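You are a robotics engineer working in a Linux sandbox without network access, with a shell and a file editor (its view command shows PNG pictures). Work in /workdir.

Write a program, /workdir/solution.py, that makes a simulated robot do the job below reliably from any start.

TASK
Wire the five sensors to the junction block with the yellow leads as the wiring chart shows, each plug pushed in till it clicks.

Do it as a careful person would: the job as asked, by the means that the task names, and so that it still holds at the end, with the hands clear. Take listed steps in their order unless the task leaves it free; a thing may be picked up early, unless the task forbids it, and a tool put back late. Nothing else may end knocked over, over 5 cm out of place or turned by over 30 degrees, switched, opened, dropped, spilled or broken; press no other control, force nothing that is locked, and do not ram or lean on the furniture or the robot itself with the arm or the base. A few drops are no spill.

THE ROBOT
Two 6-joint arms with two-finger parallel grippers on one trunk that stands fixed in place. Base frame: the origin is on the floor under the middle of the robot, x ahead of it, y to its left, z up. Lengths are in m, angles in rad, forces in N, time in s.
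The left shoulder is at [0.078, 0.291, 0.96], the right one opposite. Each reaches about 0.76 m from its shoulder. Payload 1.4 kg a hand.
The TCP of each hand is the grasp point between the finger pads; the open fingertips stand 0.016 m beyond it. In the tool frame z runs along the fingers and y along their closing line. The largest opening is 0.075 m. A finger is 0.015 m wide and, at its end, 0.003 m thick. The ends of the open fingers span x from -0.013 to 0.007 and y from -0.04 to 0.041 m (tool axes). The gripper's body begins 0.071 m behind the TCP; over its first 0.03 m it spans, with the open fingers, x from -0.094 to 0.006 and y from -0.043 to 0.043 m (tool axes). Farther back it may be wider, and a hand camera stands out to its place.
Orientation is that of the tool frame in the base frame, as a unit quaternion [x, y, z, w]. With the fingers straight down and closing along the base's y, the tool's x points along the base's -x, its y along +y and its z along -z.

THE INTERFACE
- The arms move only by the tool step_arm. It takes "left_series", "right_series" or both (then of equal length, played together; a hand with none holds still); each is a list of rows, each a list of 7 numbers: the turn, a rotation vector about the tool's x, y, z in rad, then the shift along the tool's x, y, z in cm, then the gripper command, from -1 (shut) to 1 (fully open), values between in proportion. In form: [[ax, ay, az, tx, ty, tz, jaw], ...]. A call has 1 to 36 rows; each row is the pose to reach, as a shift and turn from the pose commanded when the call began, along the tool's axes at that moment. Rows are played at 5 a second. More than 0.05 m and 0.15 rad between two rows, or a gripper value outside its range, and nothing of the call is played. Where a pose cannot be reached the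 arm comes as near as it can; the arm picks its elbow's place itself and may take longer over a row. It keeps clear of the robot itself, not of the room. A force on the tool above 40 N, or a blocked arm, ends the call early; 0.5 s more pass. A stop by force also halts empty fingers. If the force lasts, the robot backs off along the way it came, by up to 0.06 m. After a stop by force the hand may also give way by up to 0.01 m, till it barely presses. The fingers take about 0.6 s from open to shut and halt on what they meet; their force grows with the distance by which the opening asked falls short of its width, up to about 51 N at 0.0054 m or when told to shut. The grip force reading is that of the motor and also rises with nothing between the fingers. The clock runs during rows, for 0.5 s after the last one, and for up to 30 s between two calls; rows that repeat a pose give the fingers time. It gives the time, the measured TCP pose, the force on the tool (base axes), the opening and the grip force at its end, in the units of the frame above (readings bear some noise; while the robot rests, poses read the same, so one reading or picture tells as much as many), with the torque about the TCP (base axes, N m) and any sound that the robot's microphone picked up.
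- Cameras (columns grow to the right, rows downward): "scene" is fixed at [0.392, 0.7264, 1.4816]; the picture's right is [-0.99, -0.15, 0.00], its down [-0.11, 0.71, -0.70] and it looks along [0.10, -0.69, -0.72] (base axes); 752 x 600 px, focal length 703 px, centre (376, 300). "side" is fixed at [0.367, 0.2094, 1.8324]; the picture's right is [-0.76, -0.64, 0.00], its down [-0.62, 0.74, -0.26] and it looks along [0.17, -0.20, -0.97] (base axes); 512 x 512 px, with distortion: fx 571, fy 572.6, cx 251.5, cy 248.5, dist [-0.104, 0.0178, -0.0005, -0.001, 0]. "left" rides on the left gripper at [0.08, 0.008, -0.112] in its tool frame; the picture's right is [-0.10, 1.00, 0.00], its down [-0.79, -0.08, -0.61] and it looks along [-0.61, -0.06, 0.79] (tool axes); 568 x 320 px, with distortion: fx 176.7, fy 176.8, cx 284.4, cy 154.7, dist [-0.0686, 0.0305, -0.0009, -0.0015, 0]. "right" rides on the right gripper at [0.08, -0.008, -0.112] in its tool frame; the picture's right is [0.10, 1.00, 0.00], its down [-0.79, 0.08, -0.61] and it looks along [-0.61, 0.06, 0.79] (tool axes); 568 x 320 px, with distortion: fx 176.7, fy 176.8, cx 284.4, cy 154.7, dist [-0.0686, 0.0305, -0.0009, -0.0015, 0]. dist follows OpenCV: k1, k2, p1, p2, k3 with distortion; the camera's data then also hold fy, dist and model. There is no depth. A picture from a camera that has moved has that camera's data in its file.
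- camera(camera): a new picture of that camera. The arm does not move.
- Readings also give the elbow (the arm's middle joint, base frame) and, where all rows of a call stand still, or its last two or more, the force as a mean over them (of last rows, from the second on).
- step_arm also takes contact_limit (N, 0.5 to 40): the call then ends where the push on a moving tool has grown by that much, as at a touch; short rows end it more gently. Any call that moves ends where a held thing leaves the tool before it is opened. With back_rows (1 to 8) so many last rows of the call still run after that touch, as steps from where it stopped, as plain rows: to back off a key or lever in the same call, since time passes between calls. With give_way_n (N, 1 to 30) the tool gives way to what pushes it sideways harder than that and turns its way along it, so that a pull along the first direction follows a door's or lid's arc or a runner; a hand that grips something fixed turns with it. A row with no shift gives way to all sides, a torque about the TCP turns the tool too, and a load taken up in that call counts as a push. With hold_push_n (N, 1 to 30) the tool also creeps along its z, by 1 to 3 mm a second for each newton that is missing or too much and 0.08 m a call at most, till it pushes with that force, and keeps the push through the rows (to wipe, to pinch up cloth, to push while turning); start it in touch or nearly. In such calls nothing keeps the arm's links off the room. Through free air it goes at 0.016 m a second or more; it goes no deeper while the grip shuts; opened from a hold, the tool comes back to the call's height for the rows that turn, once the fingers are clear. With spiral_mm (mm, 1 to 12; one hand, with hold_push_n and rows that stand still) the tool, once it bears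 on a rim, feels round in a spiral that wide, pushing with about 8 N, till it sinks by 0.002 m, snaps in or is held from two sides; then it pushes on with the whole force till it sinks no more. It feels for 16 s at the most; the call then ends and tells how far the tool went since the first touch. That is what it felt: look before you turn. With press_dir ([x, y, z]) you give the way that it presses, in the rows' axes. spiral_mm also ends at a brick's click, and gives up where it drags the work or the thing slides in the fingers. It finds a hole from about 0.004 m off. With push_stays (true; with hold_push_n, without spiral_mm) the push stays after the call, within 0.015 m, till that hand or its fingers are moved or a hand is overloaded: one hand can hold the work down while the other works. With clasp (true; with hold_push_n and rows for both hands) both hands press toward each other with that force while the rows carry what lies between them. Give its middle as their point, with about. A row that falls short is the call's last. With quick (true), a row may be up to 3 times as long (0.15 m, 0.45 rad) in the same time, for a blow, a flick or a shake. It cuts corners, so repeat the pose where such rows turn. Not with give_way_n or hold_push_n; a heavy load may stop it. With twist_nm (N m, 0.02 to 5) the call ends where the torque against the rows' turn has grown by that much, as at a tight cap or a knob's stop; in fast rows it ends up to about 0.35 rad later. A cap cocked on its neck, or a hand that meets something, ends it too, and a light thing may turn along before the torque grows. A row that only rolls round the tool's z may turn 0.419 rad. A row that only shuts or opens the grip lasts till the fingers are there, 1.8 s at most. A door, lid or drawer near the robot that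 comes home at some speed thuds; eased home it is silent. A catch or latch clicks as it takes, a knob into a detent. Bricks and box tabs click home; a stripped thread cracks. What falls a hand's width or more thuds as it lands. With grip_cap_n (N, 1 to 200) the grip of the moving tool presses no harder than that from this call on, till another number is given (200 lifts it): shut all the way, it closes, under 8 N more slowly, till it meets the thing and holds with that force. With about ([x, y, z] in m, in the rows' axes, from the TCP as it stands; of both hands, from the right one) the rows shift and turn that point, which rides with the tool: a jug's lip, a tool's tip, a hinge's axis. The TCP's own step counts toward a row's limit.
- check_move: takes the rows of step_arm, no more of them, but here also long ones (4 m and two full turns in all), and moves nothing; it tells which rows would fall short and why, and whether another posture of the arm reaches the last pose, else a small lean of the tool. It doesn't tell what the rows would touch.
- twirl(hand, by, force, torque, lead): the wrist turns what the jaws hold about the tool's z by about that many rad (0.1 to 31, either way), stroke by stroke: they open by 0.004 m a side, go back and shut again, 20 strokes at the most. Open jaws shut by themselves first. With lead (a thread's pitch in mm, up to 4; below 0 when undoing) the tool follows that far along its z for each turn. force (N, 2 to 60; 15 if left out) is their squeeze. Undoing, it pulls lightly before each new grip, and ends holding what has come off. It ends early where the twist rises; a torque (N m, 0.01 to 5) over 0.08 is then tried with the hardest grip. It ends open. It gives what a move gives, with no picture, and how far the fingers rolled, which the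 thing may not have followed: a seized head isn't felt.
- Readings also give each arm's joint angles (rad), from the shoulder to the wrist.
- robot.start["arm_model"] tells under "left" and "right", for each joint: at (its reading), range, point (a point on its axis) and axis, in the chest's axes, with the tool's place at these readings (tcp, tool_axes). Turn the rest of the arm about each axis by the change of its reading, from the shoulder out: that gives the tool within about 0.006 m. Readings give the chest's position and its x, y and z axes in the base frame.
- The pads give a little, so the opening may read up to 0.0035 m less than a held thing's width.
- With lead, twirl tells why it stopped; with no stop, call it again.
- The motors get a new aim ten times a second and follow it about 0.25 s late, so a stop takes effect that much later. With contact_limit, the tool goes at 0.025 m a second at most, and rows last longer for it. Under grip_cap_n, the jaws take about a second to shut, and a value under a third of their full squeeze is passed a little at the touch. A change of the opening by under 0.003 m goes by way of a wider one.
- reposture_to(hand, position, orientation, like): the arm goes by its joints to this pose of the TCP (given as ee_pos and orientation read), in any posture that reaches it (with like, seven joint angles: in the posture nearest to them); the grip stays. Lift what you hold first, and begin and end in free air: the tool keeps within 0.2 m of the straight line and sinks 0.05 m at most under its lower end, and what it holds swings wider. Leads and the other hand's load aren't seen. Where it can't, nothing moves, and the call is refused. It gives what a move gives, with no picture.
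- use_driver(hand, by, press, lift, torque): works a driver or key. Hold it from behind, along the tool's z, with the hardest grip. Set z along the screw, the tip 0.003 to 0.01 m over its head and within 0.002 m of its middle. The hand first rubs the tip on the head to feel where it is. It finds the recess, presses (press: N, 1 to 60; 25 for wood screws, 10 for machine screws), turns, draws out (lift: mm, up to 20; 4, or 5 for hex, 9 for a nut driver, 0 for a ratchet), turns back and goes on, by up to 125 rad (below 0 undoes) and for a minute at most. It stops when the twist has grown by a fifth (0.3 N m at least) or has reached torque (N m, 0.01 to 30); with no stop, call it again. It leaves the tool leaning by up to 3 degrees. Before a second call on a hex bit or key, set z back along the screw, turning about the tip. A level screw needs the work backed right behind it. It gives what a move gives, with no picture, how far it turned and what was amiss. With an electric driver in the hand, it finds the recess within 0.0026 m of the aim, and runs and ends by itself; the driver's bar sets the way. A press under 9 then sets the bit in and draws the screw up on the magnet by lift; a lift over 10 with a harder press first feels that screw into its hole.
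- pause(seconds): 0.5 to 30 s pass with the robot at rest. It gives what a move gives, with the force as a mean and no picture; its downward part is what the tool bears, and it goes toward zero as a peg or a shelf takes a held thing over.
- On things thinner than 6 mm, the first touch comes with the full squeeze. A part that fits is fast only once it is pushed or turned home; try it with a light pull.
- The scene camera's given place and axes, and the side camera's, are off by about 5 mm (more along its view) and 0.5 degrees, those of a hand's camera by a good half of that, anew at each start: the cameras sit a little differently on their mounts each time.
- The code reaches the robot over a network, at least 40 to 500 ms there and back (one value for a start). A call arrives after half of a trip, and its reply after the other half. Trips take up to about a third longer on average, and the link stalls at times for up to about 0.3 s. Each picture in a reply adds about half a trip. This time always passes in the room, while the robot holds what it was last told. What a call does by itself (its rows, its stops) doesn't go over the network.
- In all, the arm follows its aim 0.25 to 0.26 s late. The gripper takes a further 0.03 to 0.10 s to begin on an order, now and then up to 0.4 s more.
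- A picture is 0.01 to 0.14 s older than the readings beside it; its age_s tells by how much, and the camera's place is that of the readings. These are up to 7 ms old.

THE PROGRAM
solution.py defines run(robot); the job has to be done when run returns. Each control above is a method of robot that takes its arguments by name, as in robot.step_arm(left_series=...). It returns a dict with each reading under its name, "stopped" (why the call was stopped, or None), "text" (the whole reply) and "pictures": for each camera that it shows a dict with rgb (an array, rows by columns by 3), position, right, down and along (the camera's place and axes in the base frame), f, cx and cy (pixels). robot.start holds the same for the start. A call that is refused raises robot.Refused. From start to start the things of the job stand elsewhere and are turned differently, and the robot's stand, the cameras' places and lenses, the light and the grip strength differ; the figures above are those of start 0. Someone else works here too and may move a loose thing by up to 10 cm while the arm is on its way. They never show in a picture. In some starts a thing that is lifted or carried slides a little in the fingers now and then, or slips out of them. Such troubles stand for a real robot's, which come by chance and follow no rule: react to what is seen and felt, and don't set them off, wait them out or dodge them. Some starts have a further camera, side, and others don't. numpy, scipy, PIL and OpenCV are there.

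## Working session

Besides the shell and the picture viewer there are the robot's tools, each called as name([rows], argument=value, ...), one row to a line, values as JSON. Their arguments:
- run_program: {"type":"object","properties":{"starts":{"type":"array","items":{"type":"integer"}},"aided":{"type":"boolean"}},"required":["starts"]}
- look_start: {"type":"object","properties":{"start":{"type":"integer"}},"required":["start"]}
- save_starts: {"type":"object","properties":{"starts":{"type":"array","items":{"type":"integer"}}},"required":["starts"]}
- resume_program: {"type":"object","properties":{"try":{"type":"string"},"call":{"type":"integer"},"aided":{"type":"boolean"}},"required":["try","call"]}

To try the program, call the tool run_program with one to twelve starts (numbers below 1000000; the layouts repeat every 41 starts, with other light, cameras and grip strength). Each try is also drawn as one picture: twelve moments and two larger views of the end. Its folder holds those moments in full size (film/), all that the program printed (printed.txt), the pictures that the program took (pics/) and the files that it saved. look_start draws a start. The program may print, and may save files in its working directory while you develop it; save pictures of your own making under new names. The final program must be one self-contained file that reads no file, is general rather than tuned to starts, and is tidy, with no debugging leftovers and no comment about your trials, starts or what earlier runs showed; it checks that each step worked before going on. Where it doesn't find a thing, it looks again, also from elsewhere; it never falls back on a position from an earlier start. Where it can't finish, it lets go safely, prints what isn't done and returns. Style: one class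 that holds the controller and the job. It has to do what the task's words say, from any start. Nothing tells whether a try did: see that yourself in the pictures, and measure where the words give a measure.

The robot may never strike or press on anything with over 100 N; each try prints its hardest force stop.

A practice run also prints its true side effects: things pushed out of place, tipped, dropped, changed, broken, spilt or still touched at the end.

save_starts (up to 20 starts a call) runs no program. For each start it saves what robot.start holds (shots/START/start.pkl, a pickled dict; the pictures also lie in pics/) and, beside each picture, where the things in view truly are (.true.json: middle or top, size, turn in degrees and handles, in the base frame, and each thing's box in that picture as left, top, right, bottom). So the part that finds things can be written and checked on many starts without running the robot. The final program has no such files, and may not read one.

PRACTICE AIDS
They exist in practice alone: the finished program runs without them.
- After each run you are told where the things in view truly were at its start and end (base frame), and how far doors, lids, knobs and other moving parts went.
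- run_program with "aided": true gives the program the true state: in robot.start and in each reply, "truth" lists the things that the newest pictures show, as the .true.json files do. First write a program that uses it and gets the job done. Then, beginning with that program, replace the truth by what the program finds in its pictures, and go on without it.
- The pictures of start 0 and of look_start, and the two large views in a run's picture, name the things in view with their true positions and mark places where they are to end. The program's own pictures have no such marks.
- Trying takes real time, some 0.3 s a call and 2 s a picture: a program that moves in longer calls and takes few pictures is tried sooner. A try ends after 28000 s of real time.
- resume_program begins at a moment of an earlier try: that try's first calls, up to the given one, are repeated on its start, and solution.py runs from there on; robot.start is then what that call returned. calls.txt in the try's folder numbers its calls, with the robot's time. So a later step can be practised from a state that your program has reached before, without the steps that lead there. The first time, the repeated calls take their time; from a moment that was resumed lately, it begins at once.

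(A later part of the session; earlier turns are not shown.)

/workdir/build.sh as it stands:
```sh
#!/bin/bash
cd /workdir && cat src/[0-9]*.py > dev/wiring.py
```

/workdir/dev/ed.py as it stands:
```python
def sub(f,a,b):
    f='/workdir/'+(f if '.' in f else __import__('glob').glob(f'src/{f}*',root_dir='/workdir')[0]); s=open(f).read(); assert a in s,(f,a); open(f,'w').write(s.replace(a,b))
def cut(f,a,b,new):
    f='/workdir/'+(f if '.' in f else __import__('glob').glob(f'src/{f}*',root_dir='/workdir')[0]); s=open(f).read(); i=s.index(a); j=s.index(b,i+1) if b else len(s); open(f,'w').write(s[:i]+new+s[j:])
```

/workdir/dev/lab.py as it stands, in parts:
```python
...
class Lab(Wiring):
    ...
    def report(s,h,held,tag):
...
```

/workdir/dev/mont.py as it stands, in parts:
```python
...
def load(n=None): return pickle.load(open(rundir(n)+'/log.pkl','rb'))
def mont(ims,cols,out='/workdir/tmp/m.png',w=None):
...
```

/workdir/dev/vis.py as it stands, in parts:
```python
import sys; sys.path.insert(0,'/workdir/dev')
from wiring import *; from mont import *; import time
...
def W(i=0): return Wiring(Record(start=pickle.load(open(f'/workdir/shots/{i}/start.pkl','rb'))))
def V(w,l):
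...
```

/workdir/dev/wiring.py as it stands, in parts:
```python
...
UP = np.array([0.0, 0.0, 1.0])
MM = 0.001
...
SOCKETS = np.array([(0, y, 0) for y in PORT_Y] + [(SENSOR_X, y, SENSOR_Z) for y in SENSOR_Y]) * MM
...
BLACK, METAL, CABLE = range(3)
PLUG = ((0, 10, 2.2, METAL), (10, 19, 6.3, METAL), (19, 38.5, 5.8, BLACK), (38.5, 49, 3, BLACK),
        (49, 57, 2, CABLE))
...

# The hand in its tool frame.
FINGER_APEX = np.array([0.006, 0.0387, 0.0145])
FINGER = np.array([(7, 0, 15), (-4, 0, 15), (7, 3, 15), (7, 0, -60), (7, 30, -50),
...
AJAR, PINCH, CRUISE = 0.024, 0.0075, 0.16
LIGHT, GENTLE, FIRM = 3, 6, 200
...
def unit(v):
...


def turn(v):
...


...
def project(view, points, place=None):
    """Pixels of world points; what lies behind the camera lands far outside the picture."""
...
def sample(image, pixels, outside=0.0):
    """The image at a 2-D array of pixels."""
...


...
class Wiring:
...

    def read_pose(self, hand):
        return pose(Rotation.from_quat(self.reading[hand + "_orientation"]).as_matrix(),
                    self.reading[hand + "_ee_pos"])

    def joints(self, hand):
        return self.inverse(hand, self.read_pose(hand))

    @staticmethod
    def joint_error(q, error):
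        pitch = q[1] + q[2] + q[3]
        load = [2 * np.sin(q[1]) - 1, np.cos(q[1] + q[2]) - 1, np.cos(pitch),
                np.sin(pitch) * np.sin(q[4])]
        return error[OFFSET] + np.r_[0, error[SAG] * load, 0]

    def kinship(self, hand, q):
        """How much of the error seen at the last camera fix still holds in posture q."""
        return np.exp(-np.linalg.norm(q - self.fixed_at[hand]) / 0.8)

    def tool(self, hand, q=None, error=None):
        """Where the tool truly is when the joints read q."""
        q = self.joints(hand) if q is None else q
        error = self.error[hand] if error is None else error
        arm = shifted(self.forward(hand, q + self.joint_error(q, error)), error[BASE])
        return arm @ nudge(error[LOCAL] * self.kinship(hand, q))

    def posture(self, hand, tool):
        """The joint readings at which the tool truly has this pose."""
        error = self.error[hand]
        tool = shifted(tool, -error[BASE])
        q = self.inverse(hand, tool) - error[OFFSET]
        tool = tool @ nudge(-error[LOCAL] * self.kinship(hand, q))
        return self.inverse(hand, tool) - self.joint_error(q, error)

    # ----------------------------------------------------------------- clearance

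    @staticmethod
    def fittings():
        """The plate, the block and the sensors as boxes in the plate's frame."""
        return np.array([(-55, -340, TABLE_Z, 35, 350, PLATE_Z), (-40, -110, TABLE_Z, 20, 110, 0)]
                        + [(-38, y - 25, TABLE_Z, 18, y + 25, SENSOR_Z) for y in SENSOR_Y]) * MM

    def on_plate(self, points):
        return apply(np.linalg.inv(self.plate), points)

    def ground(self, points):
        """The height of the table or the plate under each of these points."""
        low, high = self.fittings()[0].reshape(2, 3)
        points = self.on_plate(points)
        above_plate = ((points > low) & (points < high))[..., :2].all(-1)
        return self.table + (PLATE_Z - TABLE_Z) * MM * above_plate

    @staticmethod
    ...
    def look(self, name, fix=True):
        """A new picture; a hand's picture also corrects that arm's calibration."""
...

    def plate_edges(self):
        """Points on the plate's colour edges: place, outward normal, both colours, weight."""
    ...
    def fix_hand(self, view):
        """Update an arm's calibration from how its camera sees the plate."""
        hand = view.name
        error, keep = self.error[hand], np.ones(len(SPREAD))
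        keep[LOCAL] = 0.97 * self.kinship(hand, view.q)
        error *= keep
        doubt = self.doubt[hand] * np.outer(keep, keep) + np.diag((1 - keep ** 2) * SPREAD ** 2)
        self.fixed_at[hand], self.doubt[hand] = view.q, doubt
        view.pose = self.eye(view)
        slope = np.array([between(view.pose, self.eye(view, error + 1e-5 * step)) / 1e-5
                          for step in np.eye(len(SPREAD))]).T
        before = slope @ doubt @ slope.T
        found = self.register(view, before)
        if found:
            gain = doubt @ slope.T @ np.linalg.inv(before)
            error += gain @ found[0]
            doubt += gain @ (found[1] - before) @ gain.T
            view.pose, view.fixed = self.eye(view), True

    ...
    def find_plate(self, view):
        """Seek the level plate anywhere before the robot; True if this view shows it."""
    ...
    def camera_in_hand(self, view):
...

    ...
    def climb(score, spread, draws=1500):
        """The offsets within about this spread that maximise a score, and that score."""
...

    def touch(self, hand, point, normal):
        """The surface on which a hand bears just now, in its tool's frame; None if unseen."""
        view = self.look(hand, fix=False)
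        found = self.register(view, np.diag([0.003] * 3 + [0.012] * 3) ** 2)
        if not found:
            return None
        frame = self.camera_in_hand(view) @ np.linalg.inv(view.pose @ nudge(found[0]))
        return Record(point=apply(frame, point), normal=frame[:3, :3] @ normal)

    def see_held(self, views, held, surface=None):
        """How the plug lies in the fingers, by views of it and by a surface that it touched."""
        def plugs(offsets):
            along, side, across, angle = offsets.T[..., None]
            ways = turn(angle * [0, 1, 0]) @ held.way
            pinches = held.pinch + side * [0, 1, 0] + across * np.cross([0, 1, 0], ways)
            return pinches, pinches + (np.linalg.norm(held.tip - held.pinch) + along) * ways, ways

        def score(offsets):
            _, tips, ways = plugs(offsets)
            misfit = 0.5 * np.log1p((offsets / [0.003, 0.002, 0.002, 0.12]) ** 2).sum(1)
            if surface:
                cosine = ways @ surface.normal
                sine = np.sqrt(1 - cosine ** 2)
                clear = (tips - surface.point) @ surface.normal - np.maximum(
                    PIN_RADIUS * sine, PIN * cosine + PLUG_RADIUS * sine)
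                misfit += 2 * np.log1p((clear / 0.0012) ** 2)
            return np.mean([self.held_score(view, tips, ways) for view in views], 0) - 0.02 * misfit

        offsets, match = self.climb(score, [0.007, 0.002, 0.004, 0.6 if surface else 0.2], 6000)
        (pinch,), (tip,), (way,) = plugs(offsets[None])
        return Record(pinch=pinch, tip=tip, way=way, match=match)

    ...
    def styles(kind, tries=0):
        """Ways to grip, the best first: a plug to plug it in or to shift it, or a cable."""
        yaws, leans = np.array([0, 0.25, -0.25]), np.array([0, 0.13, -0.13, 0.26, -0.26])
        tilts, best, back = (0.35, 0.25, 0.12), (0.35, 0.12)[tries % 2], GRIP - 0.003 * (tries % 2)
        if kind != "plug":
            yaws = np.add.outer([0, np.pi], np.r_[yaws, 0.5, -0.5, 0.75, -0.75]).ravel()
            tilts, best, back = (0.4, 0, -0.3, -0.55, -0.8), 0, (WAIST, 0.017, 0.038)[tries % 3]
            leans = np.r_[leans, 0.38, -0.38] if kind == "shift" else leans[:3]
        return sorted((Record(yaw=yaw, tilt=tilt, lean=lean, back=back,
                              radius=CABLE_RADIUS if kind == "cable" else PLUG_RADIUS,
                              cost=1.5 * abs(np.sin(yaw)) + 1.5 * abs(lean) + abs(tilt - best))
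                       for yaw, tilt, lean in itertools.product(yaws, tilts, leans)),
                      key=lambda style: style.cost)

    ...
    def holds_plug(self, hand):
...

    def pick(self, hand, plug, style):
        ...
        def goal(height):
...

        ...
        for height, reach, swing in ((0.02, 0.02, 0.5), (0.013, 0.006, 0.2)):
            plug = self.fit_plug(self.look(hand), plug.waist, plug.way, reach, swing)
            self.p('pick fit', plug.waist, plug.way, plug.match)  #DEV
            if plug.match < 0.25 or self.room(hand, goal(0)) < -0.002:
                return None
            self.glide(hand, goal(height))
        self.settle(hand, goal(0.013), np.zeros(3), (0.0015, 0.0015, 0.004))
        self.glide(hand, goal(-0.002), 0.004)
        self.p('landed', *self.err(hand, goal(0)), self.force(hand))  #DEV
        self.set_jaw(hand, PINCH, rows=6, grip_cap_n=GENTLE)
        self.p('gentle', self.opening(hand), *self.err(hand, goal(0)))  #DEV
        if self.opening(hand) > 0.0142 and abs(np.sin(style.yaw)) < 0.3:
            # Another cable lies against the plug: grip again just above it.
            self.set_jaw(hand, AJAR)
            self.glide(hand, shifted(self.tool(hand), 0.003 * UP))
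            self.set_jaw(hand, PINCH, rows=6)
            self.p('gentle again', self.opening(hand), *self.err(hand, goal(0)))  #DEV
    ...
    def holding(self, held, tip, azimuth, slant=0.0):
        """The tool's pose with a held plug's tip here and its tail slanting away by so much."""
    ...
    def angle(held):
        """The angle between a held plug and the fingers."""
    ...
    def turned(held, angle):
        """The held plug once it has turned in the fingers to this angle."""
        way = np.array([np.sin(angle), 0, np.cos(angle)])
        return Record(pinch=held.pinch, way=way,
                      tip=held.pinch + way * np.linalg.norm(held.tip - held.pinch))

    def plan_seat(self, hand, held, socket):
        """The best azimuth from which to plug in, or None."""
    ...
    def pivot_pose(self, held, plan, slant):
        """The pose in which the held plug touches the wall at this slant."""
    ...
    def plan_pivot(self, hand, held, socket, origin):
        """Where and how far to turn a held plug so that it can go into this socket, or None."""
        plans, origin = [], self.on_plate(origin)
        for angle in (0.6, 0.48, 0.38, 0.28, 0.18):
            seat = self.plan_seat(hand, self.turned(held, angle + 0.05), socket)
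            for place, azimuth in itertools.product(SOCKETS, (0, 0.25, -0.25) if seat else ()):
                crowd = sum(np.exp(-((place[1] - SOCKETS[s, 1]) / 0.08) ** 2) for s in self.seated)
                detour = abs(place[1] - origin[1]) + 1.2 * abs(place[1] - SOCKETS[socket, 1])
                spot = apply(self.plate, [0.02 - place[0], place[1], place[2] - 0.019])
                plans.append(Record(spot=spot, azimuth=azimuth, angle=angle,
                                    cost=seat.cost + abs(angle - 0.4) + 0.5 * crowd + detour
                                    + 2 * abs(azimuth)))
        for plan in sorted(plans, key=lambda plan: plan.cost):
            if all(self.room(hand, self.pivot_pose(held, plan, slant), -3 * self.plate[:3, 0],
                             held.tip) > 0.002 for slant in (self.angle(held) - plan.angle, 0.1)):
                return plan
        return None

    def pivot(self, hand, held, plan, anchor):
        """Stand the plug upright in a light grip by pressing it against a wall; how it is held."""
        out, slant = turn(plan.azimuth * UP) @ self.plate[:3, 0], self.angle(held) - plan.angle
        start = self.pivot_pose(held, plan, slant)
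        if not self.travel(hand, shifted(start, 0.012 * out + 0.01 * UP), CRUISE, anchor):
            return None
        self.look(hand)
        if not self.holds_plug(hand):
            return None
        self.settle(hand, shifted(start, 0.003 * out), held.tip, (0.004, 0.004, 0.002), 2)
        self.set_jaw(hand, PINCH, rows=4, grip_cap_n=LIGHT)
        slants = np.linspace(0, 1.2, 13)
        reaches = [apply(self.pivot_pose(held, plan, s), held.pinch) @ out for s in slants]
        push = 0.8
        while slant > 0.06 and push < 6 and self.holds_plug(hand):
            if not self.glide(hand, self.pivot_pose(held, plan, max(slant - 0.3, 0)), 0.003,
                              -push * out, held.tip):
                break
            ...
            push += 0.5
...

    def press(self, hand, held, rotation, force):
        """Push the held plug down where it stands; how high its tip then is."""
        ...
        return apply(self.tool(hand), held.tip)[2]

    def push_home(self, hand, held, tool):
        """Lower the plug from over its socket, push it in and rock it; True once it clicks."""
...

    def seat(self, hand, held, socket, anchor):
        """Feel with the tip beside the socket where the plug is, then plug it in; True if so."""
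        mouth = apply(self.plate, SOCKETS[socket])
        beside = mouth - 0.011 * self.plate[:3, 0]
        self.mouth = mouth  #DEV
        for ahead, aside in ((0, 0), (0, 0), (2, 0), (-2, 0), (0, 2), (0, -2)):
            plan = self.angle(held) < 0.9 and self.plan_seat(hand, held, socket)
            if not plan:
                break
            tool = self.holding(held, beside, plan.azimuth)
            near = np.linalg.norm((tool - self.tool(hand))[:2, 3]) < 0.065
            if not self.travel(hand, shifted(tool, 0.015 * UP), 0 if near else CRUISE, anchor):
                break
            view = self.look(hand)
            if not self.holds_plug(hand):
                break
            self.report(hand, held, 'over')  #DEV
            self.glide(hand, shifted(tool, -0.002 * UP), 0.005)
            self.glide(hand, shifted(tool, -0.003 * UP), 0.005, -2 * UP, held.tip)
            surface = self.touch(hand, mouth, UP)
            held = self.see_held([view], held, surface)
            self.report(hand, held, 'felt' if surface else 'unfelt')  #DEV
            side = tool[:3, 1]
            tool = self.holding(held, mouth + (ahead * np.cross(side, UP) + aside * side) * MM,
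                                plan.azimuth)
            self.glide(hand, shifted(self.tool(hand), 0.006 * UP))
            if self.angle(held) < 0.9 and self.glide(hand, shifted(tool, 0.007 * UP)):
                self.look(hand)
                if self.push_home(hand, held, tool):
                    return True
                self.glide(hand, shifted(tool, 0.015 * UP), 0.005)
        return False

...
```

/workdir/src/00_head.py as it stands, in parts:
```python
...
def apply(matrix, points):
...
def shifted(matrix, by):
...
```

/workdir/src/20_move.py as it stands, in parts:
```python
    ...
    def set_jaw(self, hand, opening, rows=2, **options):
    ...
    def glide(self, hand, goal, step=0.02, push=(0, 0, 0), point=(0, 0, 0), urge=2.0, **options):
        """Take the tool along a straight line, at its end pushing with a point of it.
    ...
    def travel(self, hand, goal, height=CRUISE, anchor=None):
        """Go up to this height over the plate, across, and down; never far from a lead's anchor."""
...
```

run_program(starts=[5,18], aided=true)

```text
start 5: the program ran to its end; ended at 305 s after 215 calls; force stops 0; side effects: none; picture: runs/024_start5/film.png
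truly, at the start (base frame, m): sensor lead middle [0.48, 0.232, 0.743]; sensor plug middle [0.495, 0.509, 0.747], turned -2.0 degrees; sensor plug middle [0.465, -0.045, 0.747], turned -3.0 degrees; sensor lead middle [0.515, 0.144, 0.743]; sensor plug middle [0.527, 0.421, 0.747], turned -2.0 degrees; sensor plug middle [0.503, -0.133, 0.747], turned -2.0 degrees; sensor lead middle [0.585, 0.218, 0.743]; sensor plug middle [0.612, 0.494, 0.747], turned -3.0 degrees; sensor plug middle [0.558, -0.058, 0.747], turned -2.0 degrees; sensor lead middle [0.622, 0.093, 0.743]; sensor plug middle [0.623, 0.37, 0.747], turned 1.0 degrees; sensor plug middle [0.62, -0.185, 0.747], turned 0.0 degrees; sensor lead middle [0.55, 0.078, 0.743]; sensor plug middle [0.557, 0.355, 0.747], turned -1.0 degrees; sensor plug middle [0.544, -0.199, 0.747], turned -1.0 degrees; foot bush middle [0.397, -0.408, 0.755], turned 180.0 degrees
truly, at the end (base frame, m): sensor lead middle [0.48, 0.238, 0.744]; sensor plug middle [0.495, 0.513, 0.747], turned -7.0 degrees; sensor plug middle [0.472, -0.037, 0.747], turned 26.0 degrees; sensor lead middle [0.496, 0.076, 0.748]; sensor plug middle [0.515, 0.348, 0.747], turned 8.0 degrees; sensor plug middle [0.488, -0.186, 0.747], turned -140.0 degrees; sensor lead middle [0.585, 0.218, 0.743]; sensor plug middle [0.612, 0.494, 0.747], turned -2.0 degrees; sensor plug middle [0.558, -0.058, 0.747], turned -1.0 degrees; sensor lead middle [0.622, 0.093, 0.743]; sensor plug middle [0.623, 0.37, 0.747], turned 1.0 degrees; sensor plug middle [0.62, -0.185, 0.747], turned 0.0 degrees; sensor lead middle [0.548, 0.078, 0.743]; sensor plug middle [0.557, 0.355, 0.747], turned -8.0 degrees; sensor plug middle [0.544, -0.199, 0.747], turned -5.0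 degrees; spacer sleeve middle [0.442, -0.408, 0.767], turned 180.0 degrees

start 18: the program ran to its end; ended at 265 s after 166 calls; force stops 0; side effects: sw lead1 is still touched; picture: runs/024_start18/film.png
truly, at the start (base frame, m): sensor lead middle [0.446, 0.021, 0.743]; sensor plug middle [0.455, 0.298, 0.747], turned -3.0 degrees; sensor plug middle [0.439, -0.256, 0.747], turned -2.0 degrees; sensor lead middle [0.449, 0.052, 0.744]; sensor plug middle [0.397, 0.324, 0.747], turned -93.0 degrees; sensor plug middle [0.519, -0.214, 0.747], turned -71.0 degrees; sensor lead middle [0.564, -0.13, 0.745]; sensor plug middle [0.503, 0.139, 0.747], turned -164.0 degrees; sensor plug middle [0.61, -0.403, 0.747], turned 11.0 degrees; sensor lead middle [0.518, -0.15, 0.744]; sensor plug middle [0.556, 0.123, 0.747], turned -116.0 degrees; sensor plug middle [0.472, -0.422, 0.747], turned -12.0 degrees; sensor lead middle [0.541, 0.028, 0.744]; sensor plug middle [0.524, 0.304, 0.747], turned -1.0 degrees; sensor plug middle [0.551, -0.249, 0.747], turned -169.0 degrees; foot bush middle [0.347, -0.608, 0.755], turned 180.0 degrees
truly, at the end (base frame, m): sensor lead middle [0.492, -0.041, 0.755]; sensor plug middle [0.438, 0.207, 0.747], turned 2.0 degrees; sensor plug middle [0.416, -0.238, 0.756], turned 164.0 degrees; sensor lead middle [0.461, 0.056, 0.745]; sensor plug middle [0.397, 0.325, 0.747], turned -78.0 degrees; sensor plug middle [0.519, -0.215, 0.747], turned -76.0 degrees; sensor lead middle [0.563, -0.13, 0.745]; sensor plug middle [0.503, 0.139, 0.747], turned -163.0 degrees; sensor plug middle [0.61, -0.403, 0.747], turned 10.0 degrees; sensor lead middle [0.518, -0.15, 0.744]; sensor plug middle [0.556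, 0.123, 0.747], turned -93.0 degrees; sensor plug middle [0.472, -0.422, 0.747], turned -5.0 degrees; sensor lead middle [0.541, 0.028, 0.744]; sensor plug middle [0.524, 0.304, 0.747], turned 2.0 degrees; sensor plug middle [0.551, -0.249, 0.747], turned 137.0 degrees; wiring chart middle [0.759, -0.116, 0.873], turned -95.0 degrees
```

```bash
cd /workdir; for s in 5 18; do grep -E 'PICK|push|wall|>>|Error|shut' runs/024_start$s/out.txt | cut -d' ' -f3- | tr -s ' ' | cut -c1-100; done
```

```text
PICK left 0.35 0.0 0.0 3
shut 0.0122 42.4 [-1.2 0. 0.3] [ 0.2 0.2 -0.3]
wall est [32. -0. 22.2] 70 0 tilt 47 err [1.7 0.5 1.2] tilt 48 at [ 51. 168. 14.]
push 0.8 [18.8 -6.2] [19.2 -5.7] 1 tilt 42 [ 8. -4.] 4.6 5.7
push 1.4 [7.6 1.3] [7.9 1.9] 1 tilt 16 [4. 1.] 5.5 4.0
push 2.0 [ 0.1 -0.6] [ 0.8 -0.5] 1 tilt 0 [0. 3.] 6.6 4.3
push 2.6 [-1.6 -0.9] [ 0.3 -0.4] 1 tilt 2 [-0. 2.] 4.2 4.7
push 3.2 [-1.8 -0.9] [0.5 0.1] 1 tilt 3 [0. 3.] 0.8 4.2
push 3.8 [-2.2 -0.8] [ 0.3 -0. ] 1 tilt 4 [-0. 3.] 1.2 4.4
push 4.4 [-1.4 -0.6] [0.5 0.3] 1 tilt 4 [0. 3.] 2.3 4.2
push 5.0 [-2.3 -1.1] [ 0.2 -0.5] 1 tilt 4 [-0. 3.] 8.4 4.5
push 5.6 [-2.6 -1.2] [ 0. -0.4] 1 tilt 4 [-0. 3.] 4.9 4.2
push 6.2 [-2.6 -1.3] [ 0.2 -0.4] 1 tilt 5 [-0. 3.] 4.2 4.7
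push 6.8 [-3. -1.5] [-0.2 -0.4] 1 tilt 5 [-0. 3.] 3.7 4.5
push 7.4 [-3.8 -1.3] [-0.6 -0.4] 1 tilt 9 [-2. 3.] 3.9 4.2
PICK right 0.35 0.0 0.13 3
shut 0.0125 52.2 [ 2.3 -0.3 1.5] [-0.3 -0.4 0.2]
wall est [31.8 0. 23.1] 70 0 tilt 48 err [2.3 0.1 1.1] tilt 48 at [ 44. -186. 17.]
push 0.8 [15.9 -6.9] [17.2 -6.2] 1 tilt 39 [ 8. -2.] 5.2 5.4
push 1.4 [7.9 0.3] [9.6 0.9] 1 tilt 22 [5. 0.] 5.5 5.3
push 2.0 [3.1 2.1] [5.7 2.8] 1 tilt 12 [4. 2.] 4.6 5.5
push 2.6 [0.4 0.3] [3.2 1.2] 1 tilt 7 [2. 2.] 3.6 5.1
push 3.2 [-2.8 -0.3] [0.2 0.7] 1 tilt 0 [0. 3.] 0.6 5.5
push 3.8 [-2.1 -0.3] [0.3 0.6] 1 tilt 0 [0. 3.] -0.2 6.0
push 4.4 [-2.4 -0.4] [0.3 0.3] 1 tilt 0 [0. 3.] 2.0 5.1
push 5.0 [-2.7 -1.8] [ 0.5 -0.7] 1 tilt 0 [0. 3.] 0.1 5.3
push 5.6 [-3.1 -2.1] [ 0.6 -1.5] 1 tilt 0 [0. 3.] 6.7 5.7
push 6.2 [-3.4 -2.3] [ 0.5 -1.8] 1 tilt 0 [0. 3.] 3.7 5.7
push 6.8 [-3.4 -2.2] [ 0.6 -1.7] 1 tilt 0 [0. 3.] 6.0 5.4
push 7.4 [-4.1 -2.3] [ 0.2 -1.8] 1 tilt 0 [-0. 3.] 6.2 5.9
PICK left 0.12 0.0 0.0 3
shut 0.0122 43.4 [-0.1 -1.6 5.1] [-0.4 -0.2 0. ]
wall est [29.2 0. 13.5] 83 0 tilt 61 err [ 1.2 -0.1 4.8] tilt 60 at [ 54. 162. 8.]
push 0.8 [18.5 -9.4] [18.3 -9.1] 1 tilt 59 [5. 0.] 5.1 6.2
push 1.4 [12. -1.7] [11.9 -1.4] 1 tilt 43 [3. 3.] 4.0 4.9
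push 2.0 [ 0.9 -3.8] [ 1. -3.7] 1 tilt 20 [-2. 8.] 7.4 5.1
push 2.6 [-0.2 -0.4] [-0.1 -0.4] 1 tilt 18 [-2. 8.] 6.2 4.5
push 3.2 [-0.7 0.4] [-0.2 0.2] 1 tilt 17 [-2. 8.] 5.2 4.6
push 3.8 [-1.1 -0.2] [-0.5 0.4] 1 tilt 17 [-2. 8.] 3.3 4.3
push 4.4 [-1.9 -0.3] [-0.6 0.1] 1 tilt 17 [-2. 8.] 2.5 5.4
push 5.0 [-2.2 -0.5] [-0.3 0.3] 1 tilt 17 [-2. 8.] 3.1 4.9
push 5.6 [-2.6 -0.7] [-0.4 -0.1] 1 tilt 17 [-2. 8.] 2.1 5.2
push 6.2 [-2.7 -0.6] [-0.3 0.2] 1 tilt 17 [-2. 8.] 2.8 4.6
push 6.8 [-2.9 -0.7] [-0.3 0.3] 1 tilt 17 [-2. 8.] 2.5 4.3
push 7.4 [-3.2 -0.6] [-0.4 0.1] 1 tilt 17 [-2. 8.] 7.0 4.7
PICK right 0.12 0.0 0.0 6
shut 0.0122 31.8 [-1.7 -0.4 -0.3] [-0. 0.2 0.2]
wall est [34. 0. 14.] 83 0 tilt 61 err [ 2.1 -0.5 0.9] tilt 62 at [ 50. -187. 10.]
push 0.8 [ 24.6 -13.3] [ 25.8 -13.1] 1 tilt 58 [10. -8.] 4.6 7.7
push 1.4 [16.8 -1.2] [18.6 -0.5] 1 tilt 41 [ 9. -4.] 4.1 8.0
push 2.0 [10.4 3.2] [11.8 3.9] 1 tilt 27 [ 6. -1.] 7.4 8.3
push 2.6 [6.4 3.7] [9.1 4.5] 1 tilt 19 [ 5. -1.] 6.8 7.8
push 3.2 [ 1.4 -0.2] [4.8 0.7] 1 tilt 9 [2. 1.] 5.1 8.5
push 3.8 [-1.2 0. ] [1.7 1. ] 1 tilt 2 [1. 2.] 2.8 8.9
push 4.4 [-2.6 -0.8] [0.4 0.4] 1 tilt 0 [-0. 2.] 0.3 8.9
push 5.0 [-2.2 -0.9] [0.3 0.1] 1 tilt 0 [-0. 3.] 1.0 8.6
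push 5.6 [-2.1 -0.5] [0.3 0.1] 1 tilt 0 [-0. 3.] 5.5 9.1
push 6.2 [-2.6 -0.6] [0.3 0.1] 1 tilt 0 [-0. 3.] 4.5 8.4
push 6.8 [-2.8 -1. ] [ 0.3 -0.4] 1 tilt 0 [-0. 2.] 4.8 8.7
push 7.4 [-3. -1.1] [ 0.3 -0.6] 1 tilt 0 [-0. 2.] 5.0 9.1
PICK left 0.35 0.0 0.0 3
shut 0.0122 57.1 [-1. 1.6 -0.5] [0.1 0.4 0.1]
wall est [30.4 -0. 21.7] 70 0 tilt 47 err [1.7 0.1 1.4] tilt 48 at [ 48. 167. 13.]
push 0.8 [17.2 -3.4] [18.2 -3.2] 1 tilt 42 [ 8. -3.] 4.4 5.2
push 1.4 [8.3 1.2] [9.8 1.8] 1 tilt 24 [5. 0.] 5.3 4.6
push 2.0 [1.2 0.1] [2.9 0.5] 1 tilt 8 [2. 3.] 4.5 5.4
push 2.6 [-2.3 -0.8] [-0.5 -0.8] 1 tilt 0 [-0. 4.] 5.0 5.5
push 3.2 [-2.1 -0.8] [-0.7 -0.8] 1 tilt 0 [-1. 4.] 4.5 6.0
push 3.8 [-2.3 -0.8] [-0.7 -0.7] 1 tilt 0 [-1. 4.] 3.5 5.3
push 4.4 [-2.4 -0.8] [-0.4 -0.7] 1 tilt 0 [-1. 3.] 2.2 5.6
push 5.0 [-2.5 -0.8] [-0.5 -0.7] 1 tilt 0 [-1. 3.] 3.8 5.8
push 5.6 [-3.1 -1.1] [-0.5 -0.7] 1 tilt 0 [-1. 3.] 3.4 5.1
push 6.2 [-3.6 -1.2] [-0.6 -0.4] 1 tilt 0 [-1. 4.] 2.9 5.8
push 6.8 [-3.8 -1.2] [-0.5 -0.4] 1 tilt 0 [-1. 4.] 5.0 5.1
push 7.4 [-4.2 -1.2] [-0.9 -0.4] 1 tilt 1 [-1. 4.] 4.2 4.9
PICK right 0.35 0.0 0.0 3
shut 0.0122 51.4 [-0.2 -1.7 2. ] [-0.7 -0.1 -0.4]
wall est [30.3 0. 21.6] 70 0 tilt 48 err [-0.8 -0.1 0.9] tilt 47 at [ 50. -185. 12.]
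push 0.8 [14.9 -4.6] [15.7 -4.4] 1 tilt 43 [ 4. -4.] 3.2 5.9
push 1.4 [8.6 0.5] [9.8 0.5] 1 tilt 30 [ 3. -1.] 5.0 6.2
push 2.0 [4.9 2.4] [6.8 2.3] 1 tilt 23 [ 1. -1.] 5.2 6.4
push 2.6 [1.5 0.3] [4.3 0.7] 1 tilt 17 [-0. 0.] 4.2 6.0
push 3.2 [-0.8 0.3] [1.7 1. ] 1 tilt 12 [-1. 2.] 1.7 6.4
push 3.8 [-0.8 -0. ] [1. 0.4] 1 tilt 10 [-2. 2.] 2.8 5.1
push 4.4 [-2. -1.] [ 0.2 -0.4] 1 tilt 9 [-2. 2.] 2.1 6.2
push 5.0 [-2.9 -0.8] [-0.2 -0.8] 1 tilt 7 [-2. 2.] 3.9 6.4
push 5.6 [-3.3 -1.1] [-0.1 -0.9] 1 tilt 7 [-2. 2.] 6.2 5.5
push 6.2 [-3.5 -1.2] [-0.2 -1. ] 1 tilt 7 [-2. 1.] 5.5 6.1
push 6.8 [-3.8 -1.3] [-0.2 -1.1] 1 tilt 7 [-3. 1.] 6.7 5.4
push 7.4 [-4. -1.3] [-0.2 -1.1] 1 tilt 7 [-3. 1.] 5.8 5.9
PICK left 0.12 0.0 0.0 3
PICK right 0.35 0.0 0.0 6
shut 0.0122 57.0 [3.9 1. 2.1] [ 0.2 -0.5 0.1]
wall est [34.8 0. 23.2] 70 0 tilt 48 err [ 1.6 0.4 -1.3] tilt 36 at [ 46. -182. 16.]
push 0.8 [18.7 -5. ] [19.2 -5.9] 1 tilt 32 [ 9. -10.] 3.3 9.5
push 1.4 [13. -0.3] [14.8 -0.9] 1 tilt 20 [ 7. -7.] 6.6 9.3
push 2.0 [8.1 2.4] [10.5 2.7] 1 tilt 12 [ 6. -6.] 3.9 9.1
push 2.6 [7.1 1.4] [10.3 1.7] 1 tilt 11 [ 5. -6.] 4.3 8.8
push 3.2 [6.5 1.5] [9.7 2. ] 1 tilt 10 [ 5. -6.] 2.4 10.2
push 3.8 [5.2 1.7] [8.6 2.4] 1 tilt 7 [ 5. -5.] 3.4 9.0
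push 4.4 [1.6 0. ] [5.4 0.8] 1 tilt 0 [ 4. -4.] 5.3 5.6
push 5.0 [1.5 0.1] [5.2 0.5] 1 tilt 1 [ 3. -5.] 5.8 5.3
push 5.6 [0.6 0.1] [4.6 1. ] 1 tilt 2 [ 3. -4.] 5.4 5.1
push 6.2 [ 0.4 -0.3] [3.9 0.2] 1 tilt 3 [ 2. -4.] 5.0 5.6
push 6.8 [-0.6 -0.4] [3.4 0.4] 1 tilt 6 [ 2. -4.] 4.6 5.4
push 7.4 [-1.1 -0.3] [3. 0.1] 1 tilt 7 [ 1. -4.] 6.4 5.6
```

```bash
cd /workdir; grep -E -A7 'PICK left 0.12' runs/024_start5/out.txt | cut -c1-120; grep -E -A12 'PICK left 0.12' runs/024_start18/out.txt | cut -c1-120; tail -3 runs/024_start18/out.txt | cut -c1-100; grep -h landed runs/023*/out.txt | sed 's/.*landed \[//; s/\].*//' | awk '{printf "%s ",$3}'
```

```text
[118 174s] PICK left 0.12 0.0 0.0 3
[120 180s] pick fit [ 0.469  -0.013   0.7505] [-0.1359 -0.9907  0.    ] 0.3637
[122 182s] pick fit [ 0.4695 -0.0129  0.7505] [-0.1483 -0.9889  0.    ] 0.3149
[126 187s] landed [ 2.  -1.4  6.2] [-0.4 -0.6  0.1] [2.  0.5 5.3]
[127 190s] gentle 0.013 [-0.1 -1.6  5. ] [-0.4 -0.1  0. ]
[128 191s] shut 0.0122 43.4 [-0.1 -1.6  5.1] [-0.4 -0.2  0. ]
[130 192s] lifted est [29.2  0.  13.5] 83 0 tilt 90 err [2.1 0.8 6.3] tilt 89 at [  47. -155.   -8.]
[132 199s] wall est [29.2  0.  13.5] 83 0 tilt 61 err [ 1.2 -0.1  4.8] tilt 60 at [ 54. 162.   8.]
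[117 188s] PICK left 0.12 0.0 0.0 3
[119 194s] pick fit [0.4306 0.183  0.7448] [ 0.4227 -0.9063  0.    ] 0.3945
[121 200s] CHECKPOINT None
[121 200s] PICK right 0.35 0.0 0.0 6
[123 207s] pick fit [ 0.4171 -0.2249  0.7448] [-0.5407 -0.8412  0.    ] 0.6235
[125 209s] pick fit [ 0.4171 -0.2249  0.7448] [-0.5463 -0.8376  0.    ] 0.5458
[127 212s] landed [3.7 1.2 2.1] [ 0.2 -0.6  0. ] [0.4 0.4 4.7]
[128 215s] gentle 0.013 [3.8 1.1 2. ] [ 0.4 -0.4  0. ]
[129 216s] shut 0.0122 57.0 [3.9 1.  2.1] [ 0.2 -0.5  0.1]
[131 218s] lifted est [34.8  0.  23.2] 70 0 tilt 90 err [2.7 1.5 0.5] tilt 78 at [  51. -174.    0.]
[133 224s] wall est [34.8  0.  23.2] 70 0 tilt 48 err [ 1.6  0.4 -1.3] tilt 36 at [  46. -182.   16.]
[137 229s] push 0.8 [18.7 -5. ] [19.2 -5.9] 1 tilt 32 [  9. -10.] 3.3 9.5
[139 231s] push 1.4 [13.  -0.3] [14.8 -0.9] 1 tilt 20 [ 7. -7.] 6.6 9.3
[155 247s] push 6.2 [ 0.4 -0.3] [3.9 0.2] 1 tilt 3 [ 2. -4.] 5.0 5.6
[157 248s] push 6.8 [-0.6 -0.4] [3.4 0.4] 1 tilt 6 [ 2. -4.] 4.6 5.4
[159 250s] push 7.4 [-1.1 -0.3] [3.  0.1] 1 tilt 7 [ 1. -4.] 6.4 5.6
-2.1 -2.4 -1.5 -1.6 1.1 0.1 2.9 3.6 1.6 0.8 1.2 1.2 1.8 1.2 3.7 0.5 1.1 0.6 9. 1.1 0. -0. -0.2 -1.1 -0.5 4.2 -0.2 0.5 2.5 2.1 -0.8 0.2 1.7 0.8 0.1 1.3 -0.6 -0.7 -0.6 2.2 8.4 
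```

View /workdir/runs/024_start18/film.png

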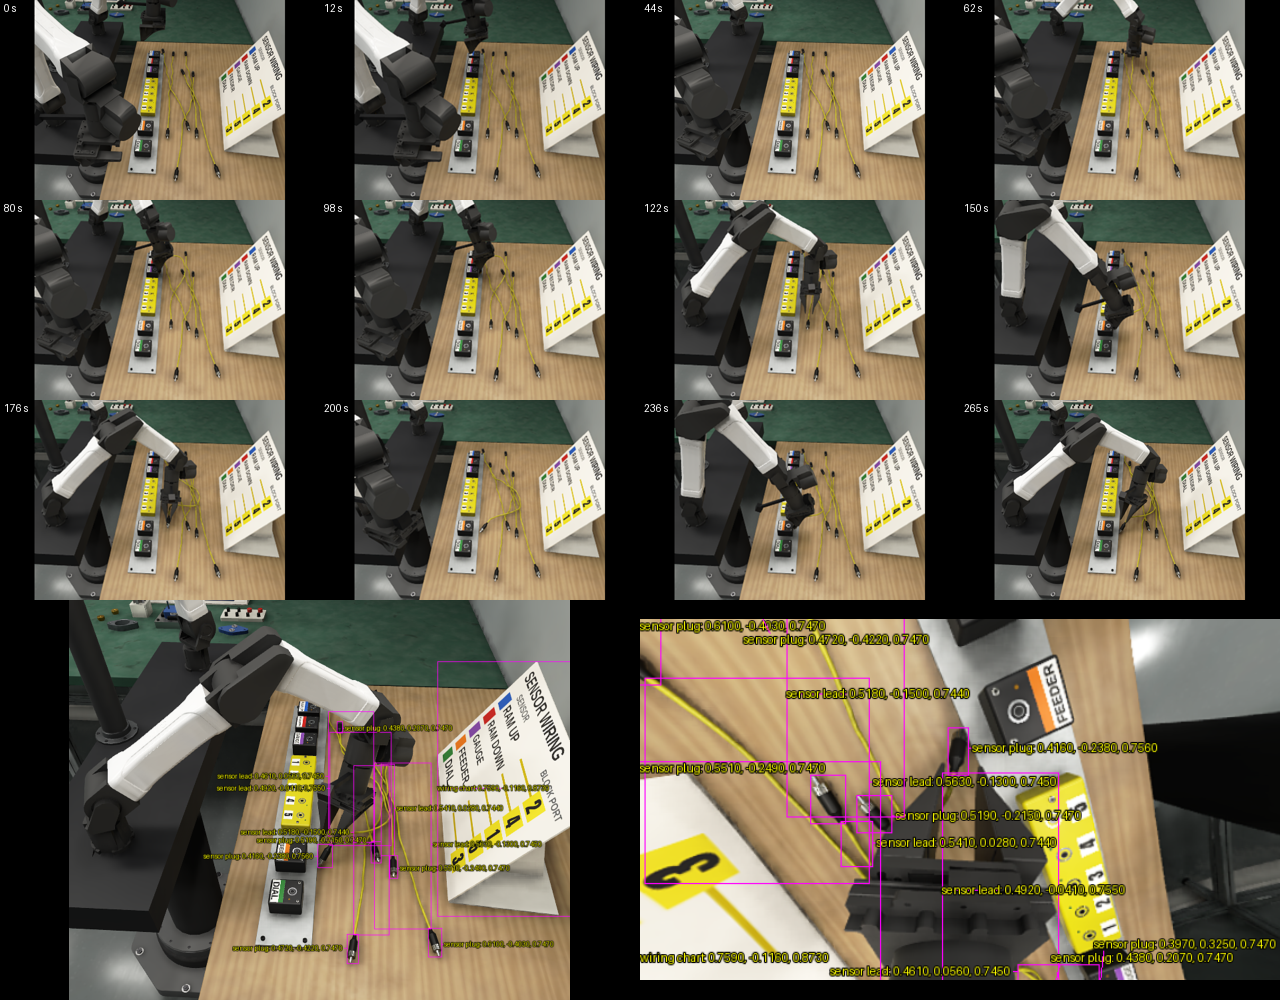

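```bash
cd /workdir; cat > tmp/e.py <<'E'
import sys; sys.path.insert(0,'/workdir/dev')
from ed import *
cut('00','PLUG = ((0','\n# The hand in its','''PLUG = ((0, 10, 2.2, METAL), (10, 19, 6.3, METAL), (19, 40.5, 5.8, BLACK), (40.5, 51, 3.1, BLACK),
        (51, 59, 2, CABLE))
PLUG_RADIUS, PIN_RADIUS, CABLE_RADIUS, LEAD = 0.0065, 0.0022, 0.002, 0.504
PIN, WAIST, GRIP, TAIL = 0.010, 0.028, 0.035, 0.051
''')
cut('45','    @staticmethod\n    def plug_edges','    def touch','''    @staticmethod
    def plug_edges():
        """Points on a plug's edges: along, facing, across, normal ahead and across, three weights.

        The weights count a step from black to lighter, a step of any kind and a step to yellow.
        """
        rows = [(along, radius * np.cos(angle), radius * np.sin(angle), ahead, 0, *weights)
                for along, radius, angles, ahead, weights in (
                    (0.3, 0.5, (-1.6, 1.6), 1, (0, 5, 0)),
                    (10, 6.3, (-1, -0.8, -0.6, 0.6, 0.8, 1), 1, (0, 3, 0)),
                    (19, 5.8, np.linspace(-0.8, 0.8, 7), 1, (10, 0, 0)),
                    (50.8, 1.9, (-0.4, 0, 0.4), -1, (0, 0, 3))) for angle in angles]
        rows += [(along, 0, side * radius, -taper, side, *weights) for side in (1, -1)
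                 for along, radius, taper, weights in (
                     *((s, 6.3, 0, (0, 2, 0)) for s in range(11, 19, 2)),
                     *((s, 5.8, 0, (3, 0, 0)) for s in range(20, 28, 2)),
                     *((41 + s, 5 - 0.55 * s, 0.4, (3, 0, 0)) for s in range(3)),
                     *((45 + s, 3.2 - 0.12 * s, 0.1, (2, 0, 0)) for s in (0, 2, 4)))]
        return np.array(rows).T * np.array([MM] * 5 + [0.005] * 3)[:, None]

    def held_score(self, view, tips, ways):
        """How well the edges of plugs, given in the tool's frame, match a hand's view."""
        along, facing, across, ahead, outward, *weights = self.plug_edges()[:, :, None]
        eye = self.camera_in_hand(view)
        tips, ways = tips[:, None], ways[:, None]
        rays = unit(tips - along * ways - eye[:3, 3])
        sides = unit(np.cross(ways, rays))
        points = tips - along * ways + facing * np.cross(ways, sides) + across * sides
        normals = 1.1 * (ahead * np.cross(rays, sides) + outward * sides)
        rgb = view.rgb / np.percentile(view.rgb[..., 1], 75)
        image = np.dstack([np.tanh(rgb), np.log(rgb + 0.1) @ [1, 1, -1]]).astype(np.float32)
        step = (sample(image, project(view, points + normals, eye))
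                - sample(image, project(view, points - normals, eye)))
        steps = step[..., :3].mean(2), np.abs(step[..., :3]).mean(2), step[..., 3]
        return sum(kind @ weight[:, 0] for kind, weight in zip(steps, weights))

''')
cut('45','    def see_held',None,'''    def see_held(self, views, held, wall=None):
        """How the plug lies in the fingers, by views of it and by a wall that its collar touched."""
        def plugs(offsets):
            ways = turn(offsets[:, 3:] * [0, 1, 0]) @ held.way
            return held.tip + offsets[:, :3] + PIN * (ways - held.way), ways

        def score(offsets):
            tips, ways = plugs(offsets)
            misfit = np.log1p((offsets / [0.003, 0.003, 0.003, ANG]) ** 2) @ [1, 1, 1, WT]
            if wall:
                clear = (tips - PIN * ways - wall.point) @ wall.normal - PLUG_RADIUS
                misfit += 4 * np.log1p((clear / 0.001) ** 2)
            return np.mean([self.held_score(view, tips, ways) for view in views], 0) - 0.01 * misfit

        offsets, match = self.climb(score, [0.005, 0.0025, 0.005, 0.25], 4000)
        (tip,), (way,) = plugs(offsets[None])
        return Record(pinch=tip + way * (way @ (held.pinch - tip)), tip=tip, way=way, match=match)
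''')
E
python3 tmp/e.py; ./build.sh; cat > dev/t9.py <<'E'
import sys; sys.path.insert(0,'/workdir/dev')
from vis import *
import wiring
D=[d for d in pickle.load(open('tmp/held.pkl','rb')) if 'tip' in d and d['tilt']<25]; w=W(0)
P=[]; seen=set()
for a,b in zip(D,D[1:]):
    k=(a['run'],a['n']//35)
    if a['tag']=='over' and b['run']==a['run'] and 0<b['n']-a['n']<8 and k not in seen: seen.add(k); P.append((a,b))
print(len(P))
wiring.ANG,wiring.WT=eval(sys.argv[1])
rs=np.random.default_rng(1); t=time.time()
for off in (0,8,16):
    E=[]
    for a,b in P:
        for d in(a,b): d['view'].rgb=d['view'].rgb.astype(np.float32)
        w.error=a['error']; f=lambda p:np.array([np.sin(p),0,np.cos(p)]); way=f(a['phi']); col=a['tip']-PIN*way; pw=f(a['phi']-np.radians(off))
        n=-np.cross([0,1,0],pw); wall=Record(point=col-n*(PLUG_RADIUS+0.0005*rs.normal()),normal=n); tip=col+PIN*pw+rs.normal(size=3)*[.0015,.001,.002]
        h=w.see_held([a['view'],b['view']],Record(tip=tip,way=pw,pinch=tip-0.035*pw),wall)
        E.append([np.degrees(w.angle(h)-a['phi']),1000*(h.tip-a['tip'])@n,1000*(h.tip-a['tip'])[1],1000*(h.tip-a['tip'])@way,h.match])
    E=np.array(E); print(off,'angle',np.round(np.percentile(E[:,0],[0,10,50,90,100])),'x',np.round(np.percentile(E[:,1],[0,50,100]),1),'y,z sd',E[:,2:4].std(0).round(1),'match',E[:,4].min().round(2),E[:,4].mean().round(2))
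print((time.time()-t)/3/len(P))
E
(python3 dev/t9.py 0.08,1 > tmp/a.txt &  python3 dev/t9.py 0.08,2.5 > tmp/b.txt; wait); cat tmp/a.txt tmp/b.txt
```

```text
52
0 angle [-7. -2. -0.  2.  3.] x [-0.8 -0.1  1.8] y,z sd [0.2 0.5] match 0.19 0.25
8 angle [-9. -7. -4.  1.  3.] x [-1.4  0.6  1.8] y,z sd [0.2 0.8] match 0.18 0.24
16 angle [-15.  -9.  -3.  -1.   3.] x [-1.2  0.4  3.3] y,z sd [0.2 0.9] match 0.16 0.22
0.3851795425781837
52
0 angle [-3. -1. -0.  1.  1.] x [-1.  -0.1  1.5] y,z sd [0.2 0.4] match 0.19 0.24
8 angle [-8. -7. -6. -2.  1.] x [-0.4  1.   1.9] y,z sd [0.2 0.7] match 0.17 0.23
16 angle [-15. -14.  -9.  -1.   1.] x [-1.1  1.2  3.4] y,z sd [0.3 1.2] match 0.14 0.2
0.40059216205890363
```

```bash
cd /workdir; cat > tmp/e.py <<'E'
import sys; sys.path.insert(0,'/workdir/dev')
from ed import *
sub('45','np.log1p((offsets / [0.003, 0.003, 0.003, ANG]) ** 2) @ [1, 1, 1, WT]','np.log1p((offsets / [0.003, 0.003, 0.003, 0.1]) ** 2).sum(1)')
sub('50','''        self.p('landed',''','''        if self.tool(hand)[2, 3] > goal(0.002)[2, 3]:
            # A finger stands on a cable or on the plate's edge: draw it in and go on down.
            self.p('high', *self.err(hand, goal(0)))  #DEV
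            self.set_jaw(hand, self.jaw[hand] - 0.008, grip_cap_n=GENTLE)
            self.glide(hand, goal(-0.004), 0.004)
        self.p('landed',''')
sub('50','''        tilts, best, back = (0.35, 0.25, 0.12), (0.35, 0.12)[tries % 2], GRIP - 0.003 * (tries % 2)
''','''        tilts, best, back = (0.35, 0.25, 0.12), 0.35, GRIP - 0.002 * (tries % 2)
''')
sub('50','place[2] - 0.019])','place[2] - 0.022])')
sub('50','''        return Record(pinch=held.pinch, way=way,
                      tip=held.pinch + way * np.linalg.norm(held.tip - held.pinch))''','''        centre = held.pinch - 0.0015 * held.way
        return Record(pinch=centre + 0.0015 * way, way=way,
                      tip=centre + way * np.linalg.norm(held.tip - centre))''')
cut('50','        slants = np.linspace(0, 1.2, 13)','    def press','''        flat, gaps = apply(self.pivot_pose(held, plan, 0), held.pinch), [1, 1]
        for push in np.arange(0.8, 6.3, 0.6):
            slant = max(slant - 0.3, 0)
            if not (self.glide(hand, self.pivot_pose(held, plan, slant), 0.003, -push * out, held.tip)
                    and self.holds_plug(hand)):
                break
            gaps.append((apply(self.tool(hand), held.pinch) - flat) @ out)
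            if gaps[-1] < 0.002 and gaps[-3] - gaps[-1] < 0.001:
                break
        self.p('pivot', push, np.round(1000 * np.array(gaps[2:]), 1), self.reading[hand + '_gripper_force'])  #DEV
        self.set_jaw(hand, 0 if self.holds_plug(hand) else PINCH, rows=3, grip_cap_n=FIRM)
        view = self.look(hand, fix=False)
        wall = self.surface(view, plan.spot, self.plate[:3, 0])
        self.report(hand, self.turned(held, plan.angle), 'flat')  #DEV
        self.glide(hand, shifted(self.tool(hand), 0.006 * out), 0.01)
        self.glide(hand, shifted(self.tool(hand), 0.006 * out + 0.04 * UP))
        if not self.holds_plug(hand):
            return None
        held = self.see_held([view, self.look(hand)], self.turned(held, plan.angle), wall)
        self.report(hand, held, 'walled' if wall else 'unwalled')  #DEV
        return held

''')
cut('45','    def touch','        found = self','''    def surface(self, view, point, normal):
        """A surface of the plate in the frame of a tool that bears on it; None if unseen."""
''')
cut('50','    def seat',None,'''    def seat(self, hand, held, socket, anchor):
        """Plug in an upright plug, feeling around if its pin misses the hole; True if it clicks."""
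        mouth, shape = apply(self.plate, SOCKETS[socket]), held
        self.mouth = mouth  #DEV
        for ahead, aside in ((0, 0), (2, 0), (-2, 0), (0, 2), (0, -2), (4, 0), (-4, 0)):
            plan = self.plan_seat(hand, held, socket)
            if not plan:
                break
            across = self.holding(held, mouth, plan.azimuth)[:3, 1]
            tool = self.holding(held, mouth + (ahead * np.cross(across, UP) + aside * across) * MM,
                                plan.azimuth)
            near = np.linalg.norm((tool - self.tool(hand))[:2, 3]) < 0.045
            if not self.travel(hand, shifted(tool, 0.016 * UP), 0 if near else CRUISE, anchor):
                break
            views = [self.look(hand)]
            self.glide(hand, shifted(tool, 0.007 * UP))
            views.append(self.look(hand))
            if not self.holds_plug(hand):
                break
            seen = self.see_held(views, held)
            self.report(hand, held, 'over'); self.report(hand, seen, 'again')  #DEV
            if abs(self.angle(seen) - self.angle(shape)) > 0.22:
                break
            if np.linalg.norm(seen.tip - held.tip) > 0.003:
                held = seen
                tool = self.holding(held, mouth, plan.azimuth)
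            if self.push_home(hand, held, tool):
                return True
            self.glide(hand, shifted(tool, 0.012 * UP), 0.005)
        return False
''')
E
python3 tmp/e.py; ./build.sh; cat > dev/t10.py <<'E'
import sys; sys.path.insert(0,'/workdir/dev')
from vis import *
w=W(9); L=[l for l in load('23_9') if l['cam']=='scene']; v=V(w,L[0]); print(w.find_plate(v),w.plate,getattr(v,'support',None))
im=L[0]['pic']['rgb'].copy()
if w.plate is not None:
    for p in project(v,apply(w.plate,w.plate_edges().points)): cv2.circle(im,tuple(np.round(p).astype(int).tolist()),0,(255,0,255))
mont([im],1)
E
python3 dev/t10.py
```

```text
False [[ 0.995  -0.0998  0.      0.91  ]
 [ 0.0998  0.995   0.     -0.12  ]
 [ 0.      0.      1.      0.71  ]
 [ 0.      0.      0.      1.    ]] (np.float64(0.8889189332014786), np.float64(92.74060474049827))
```

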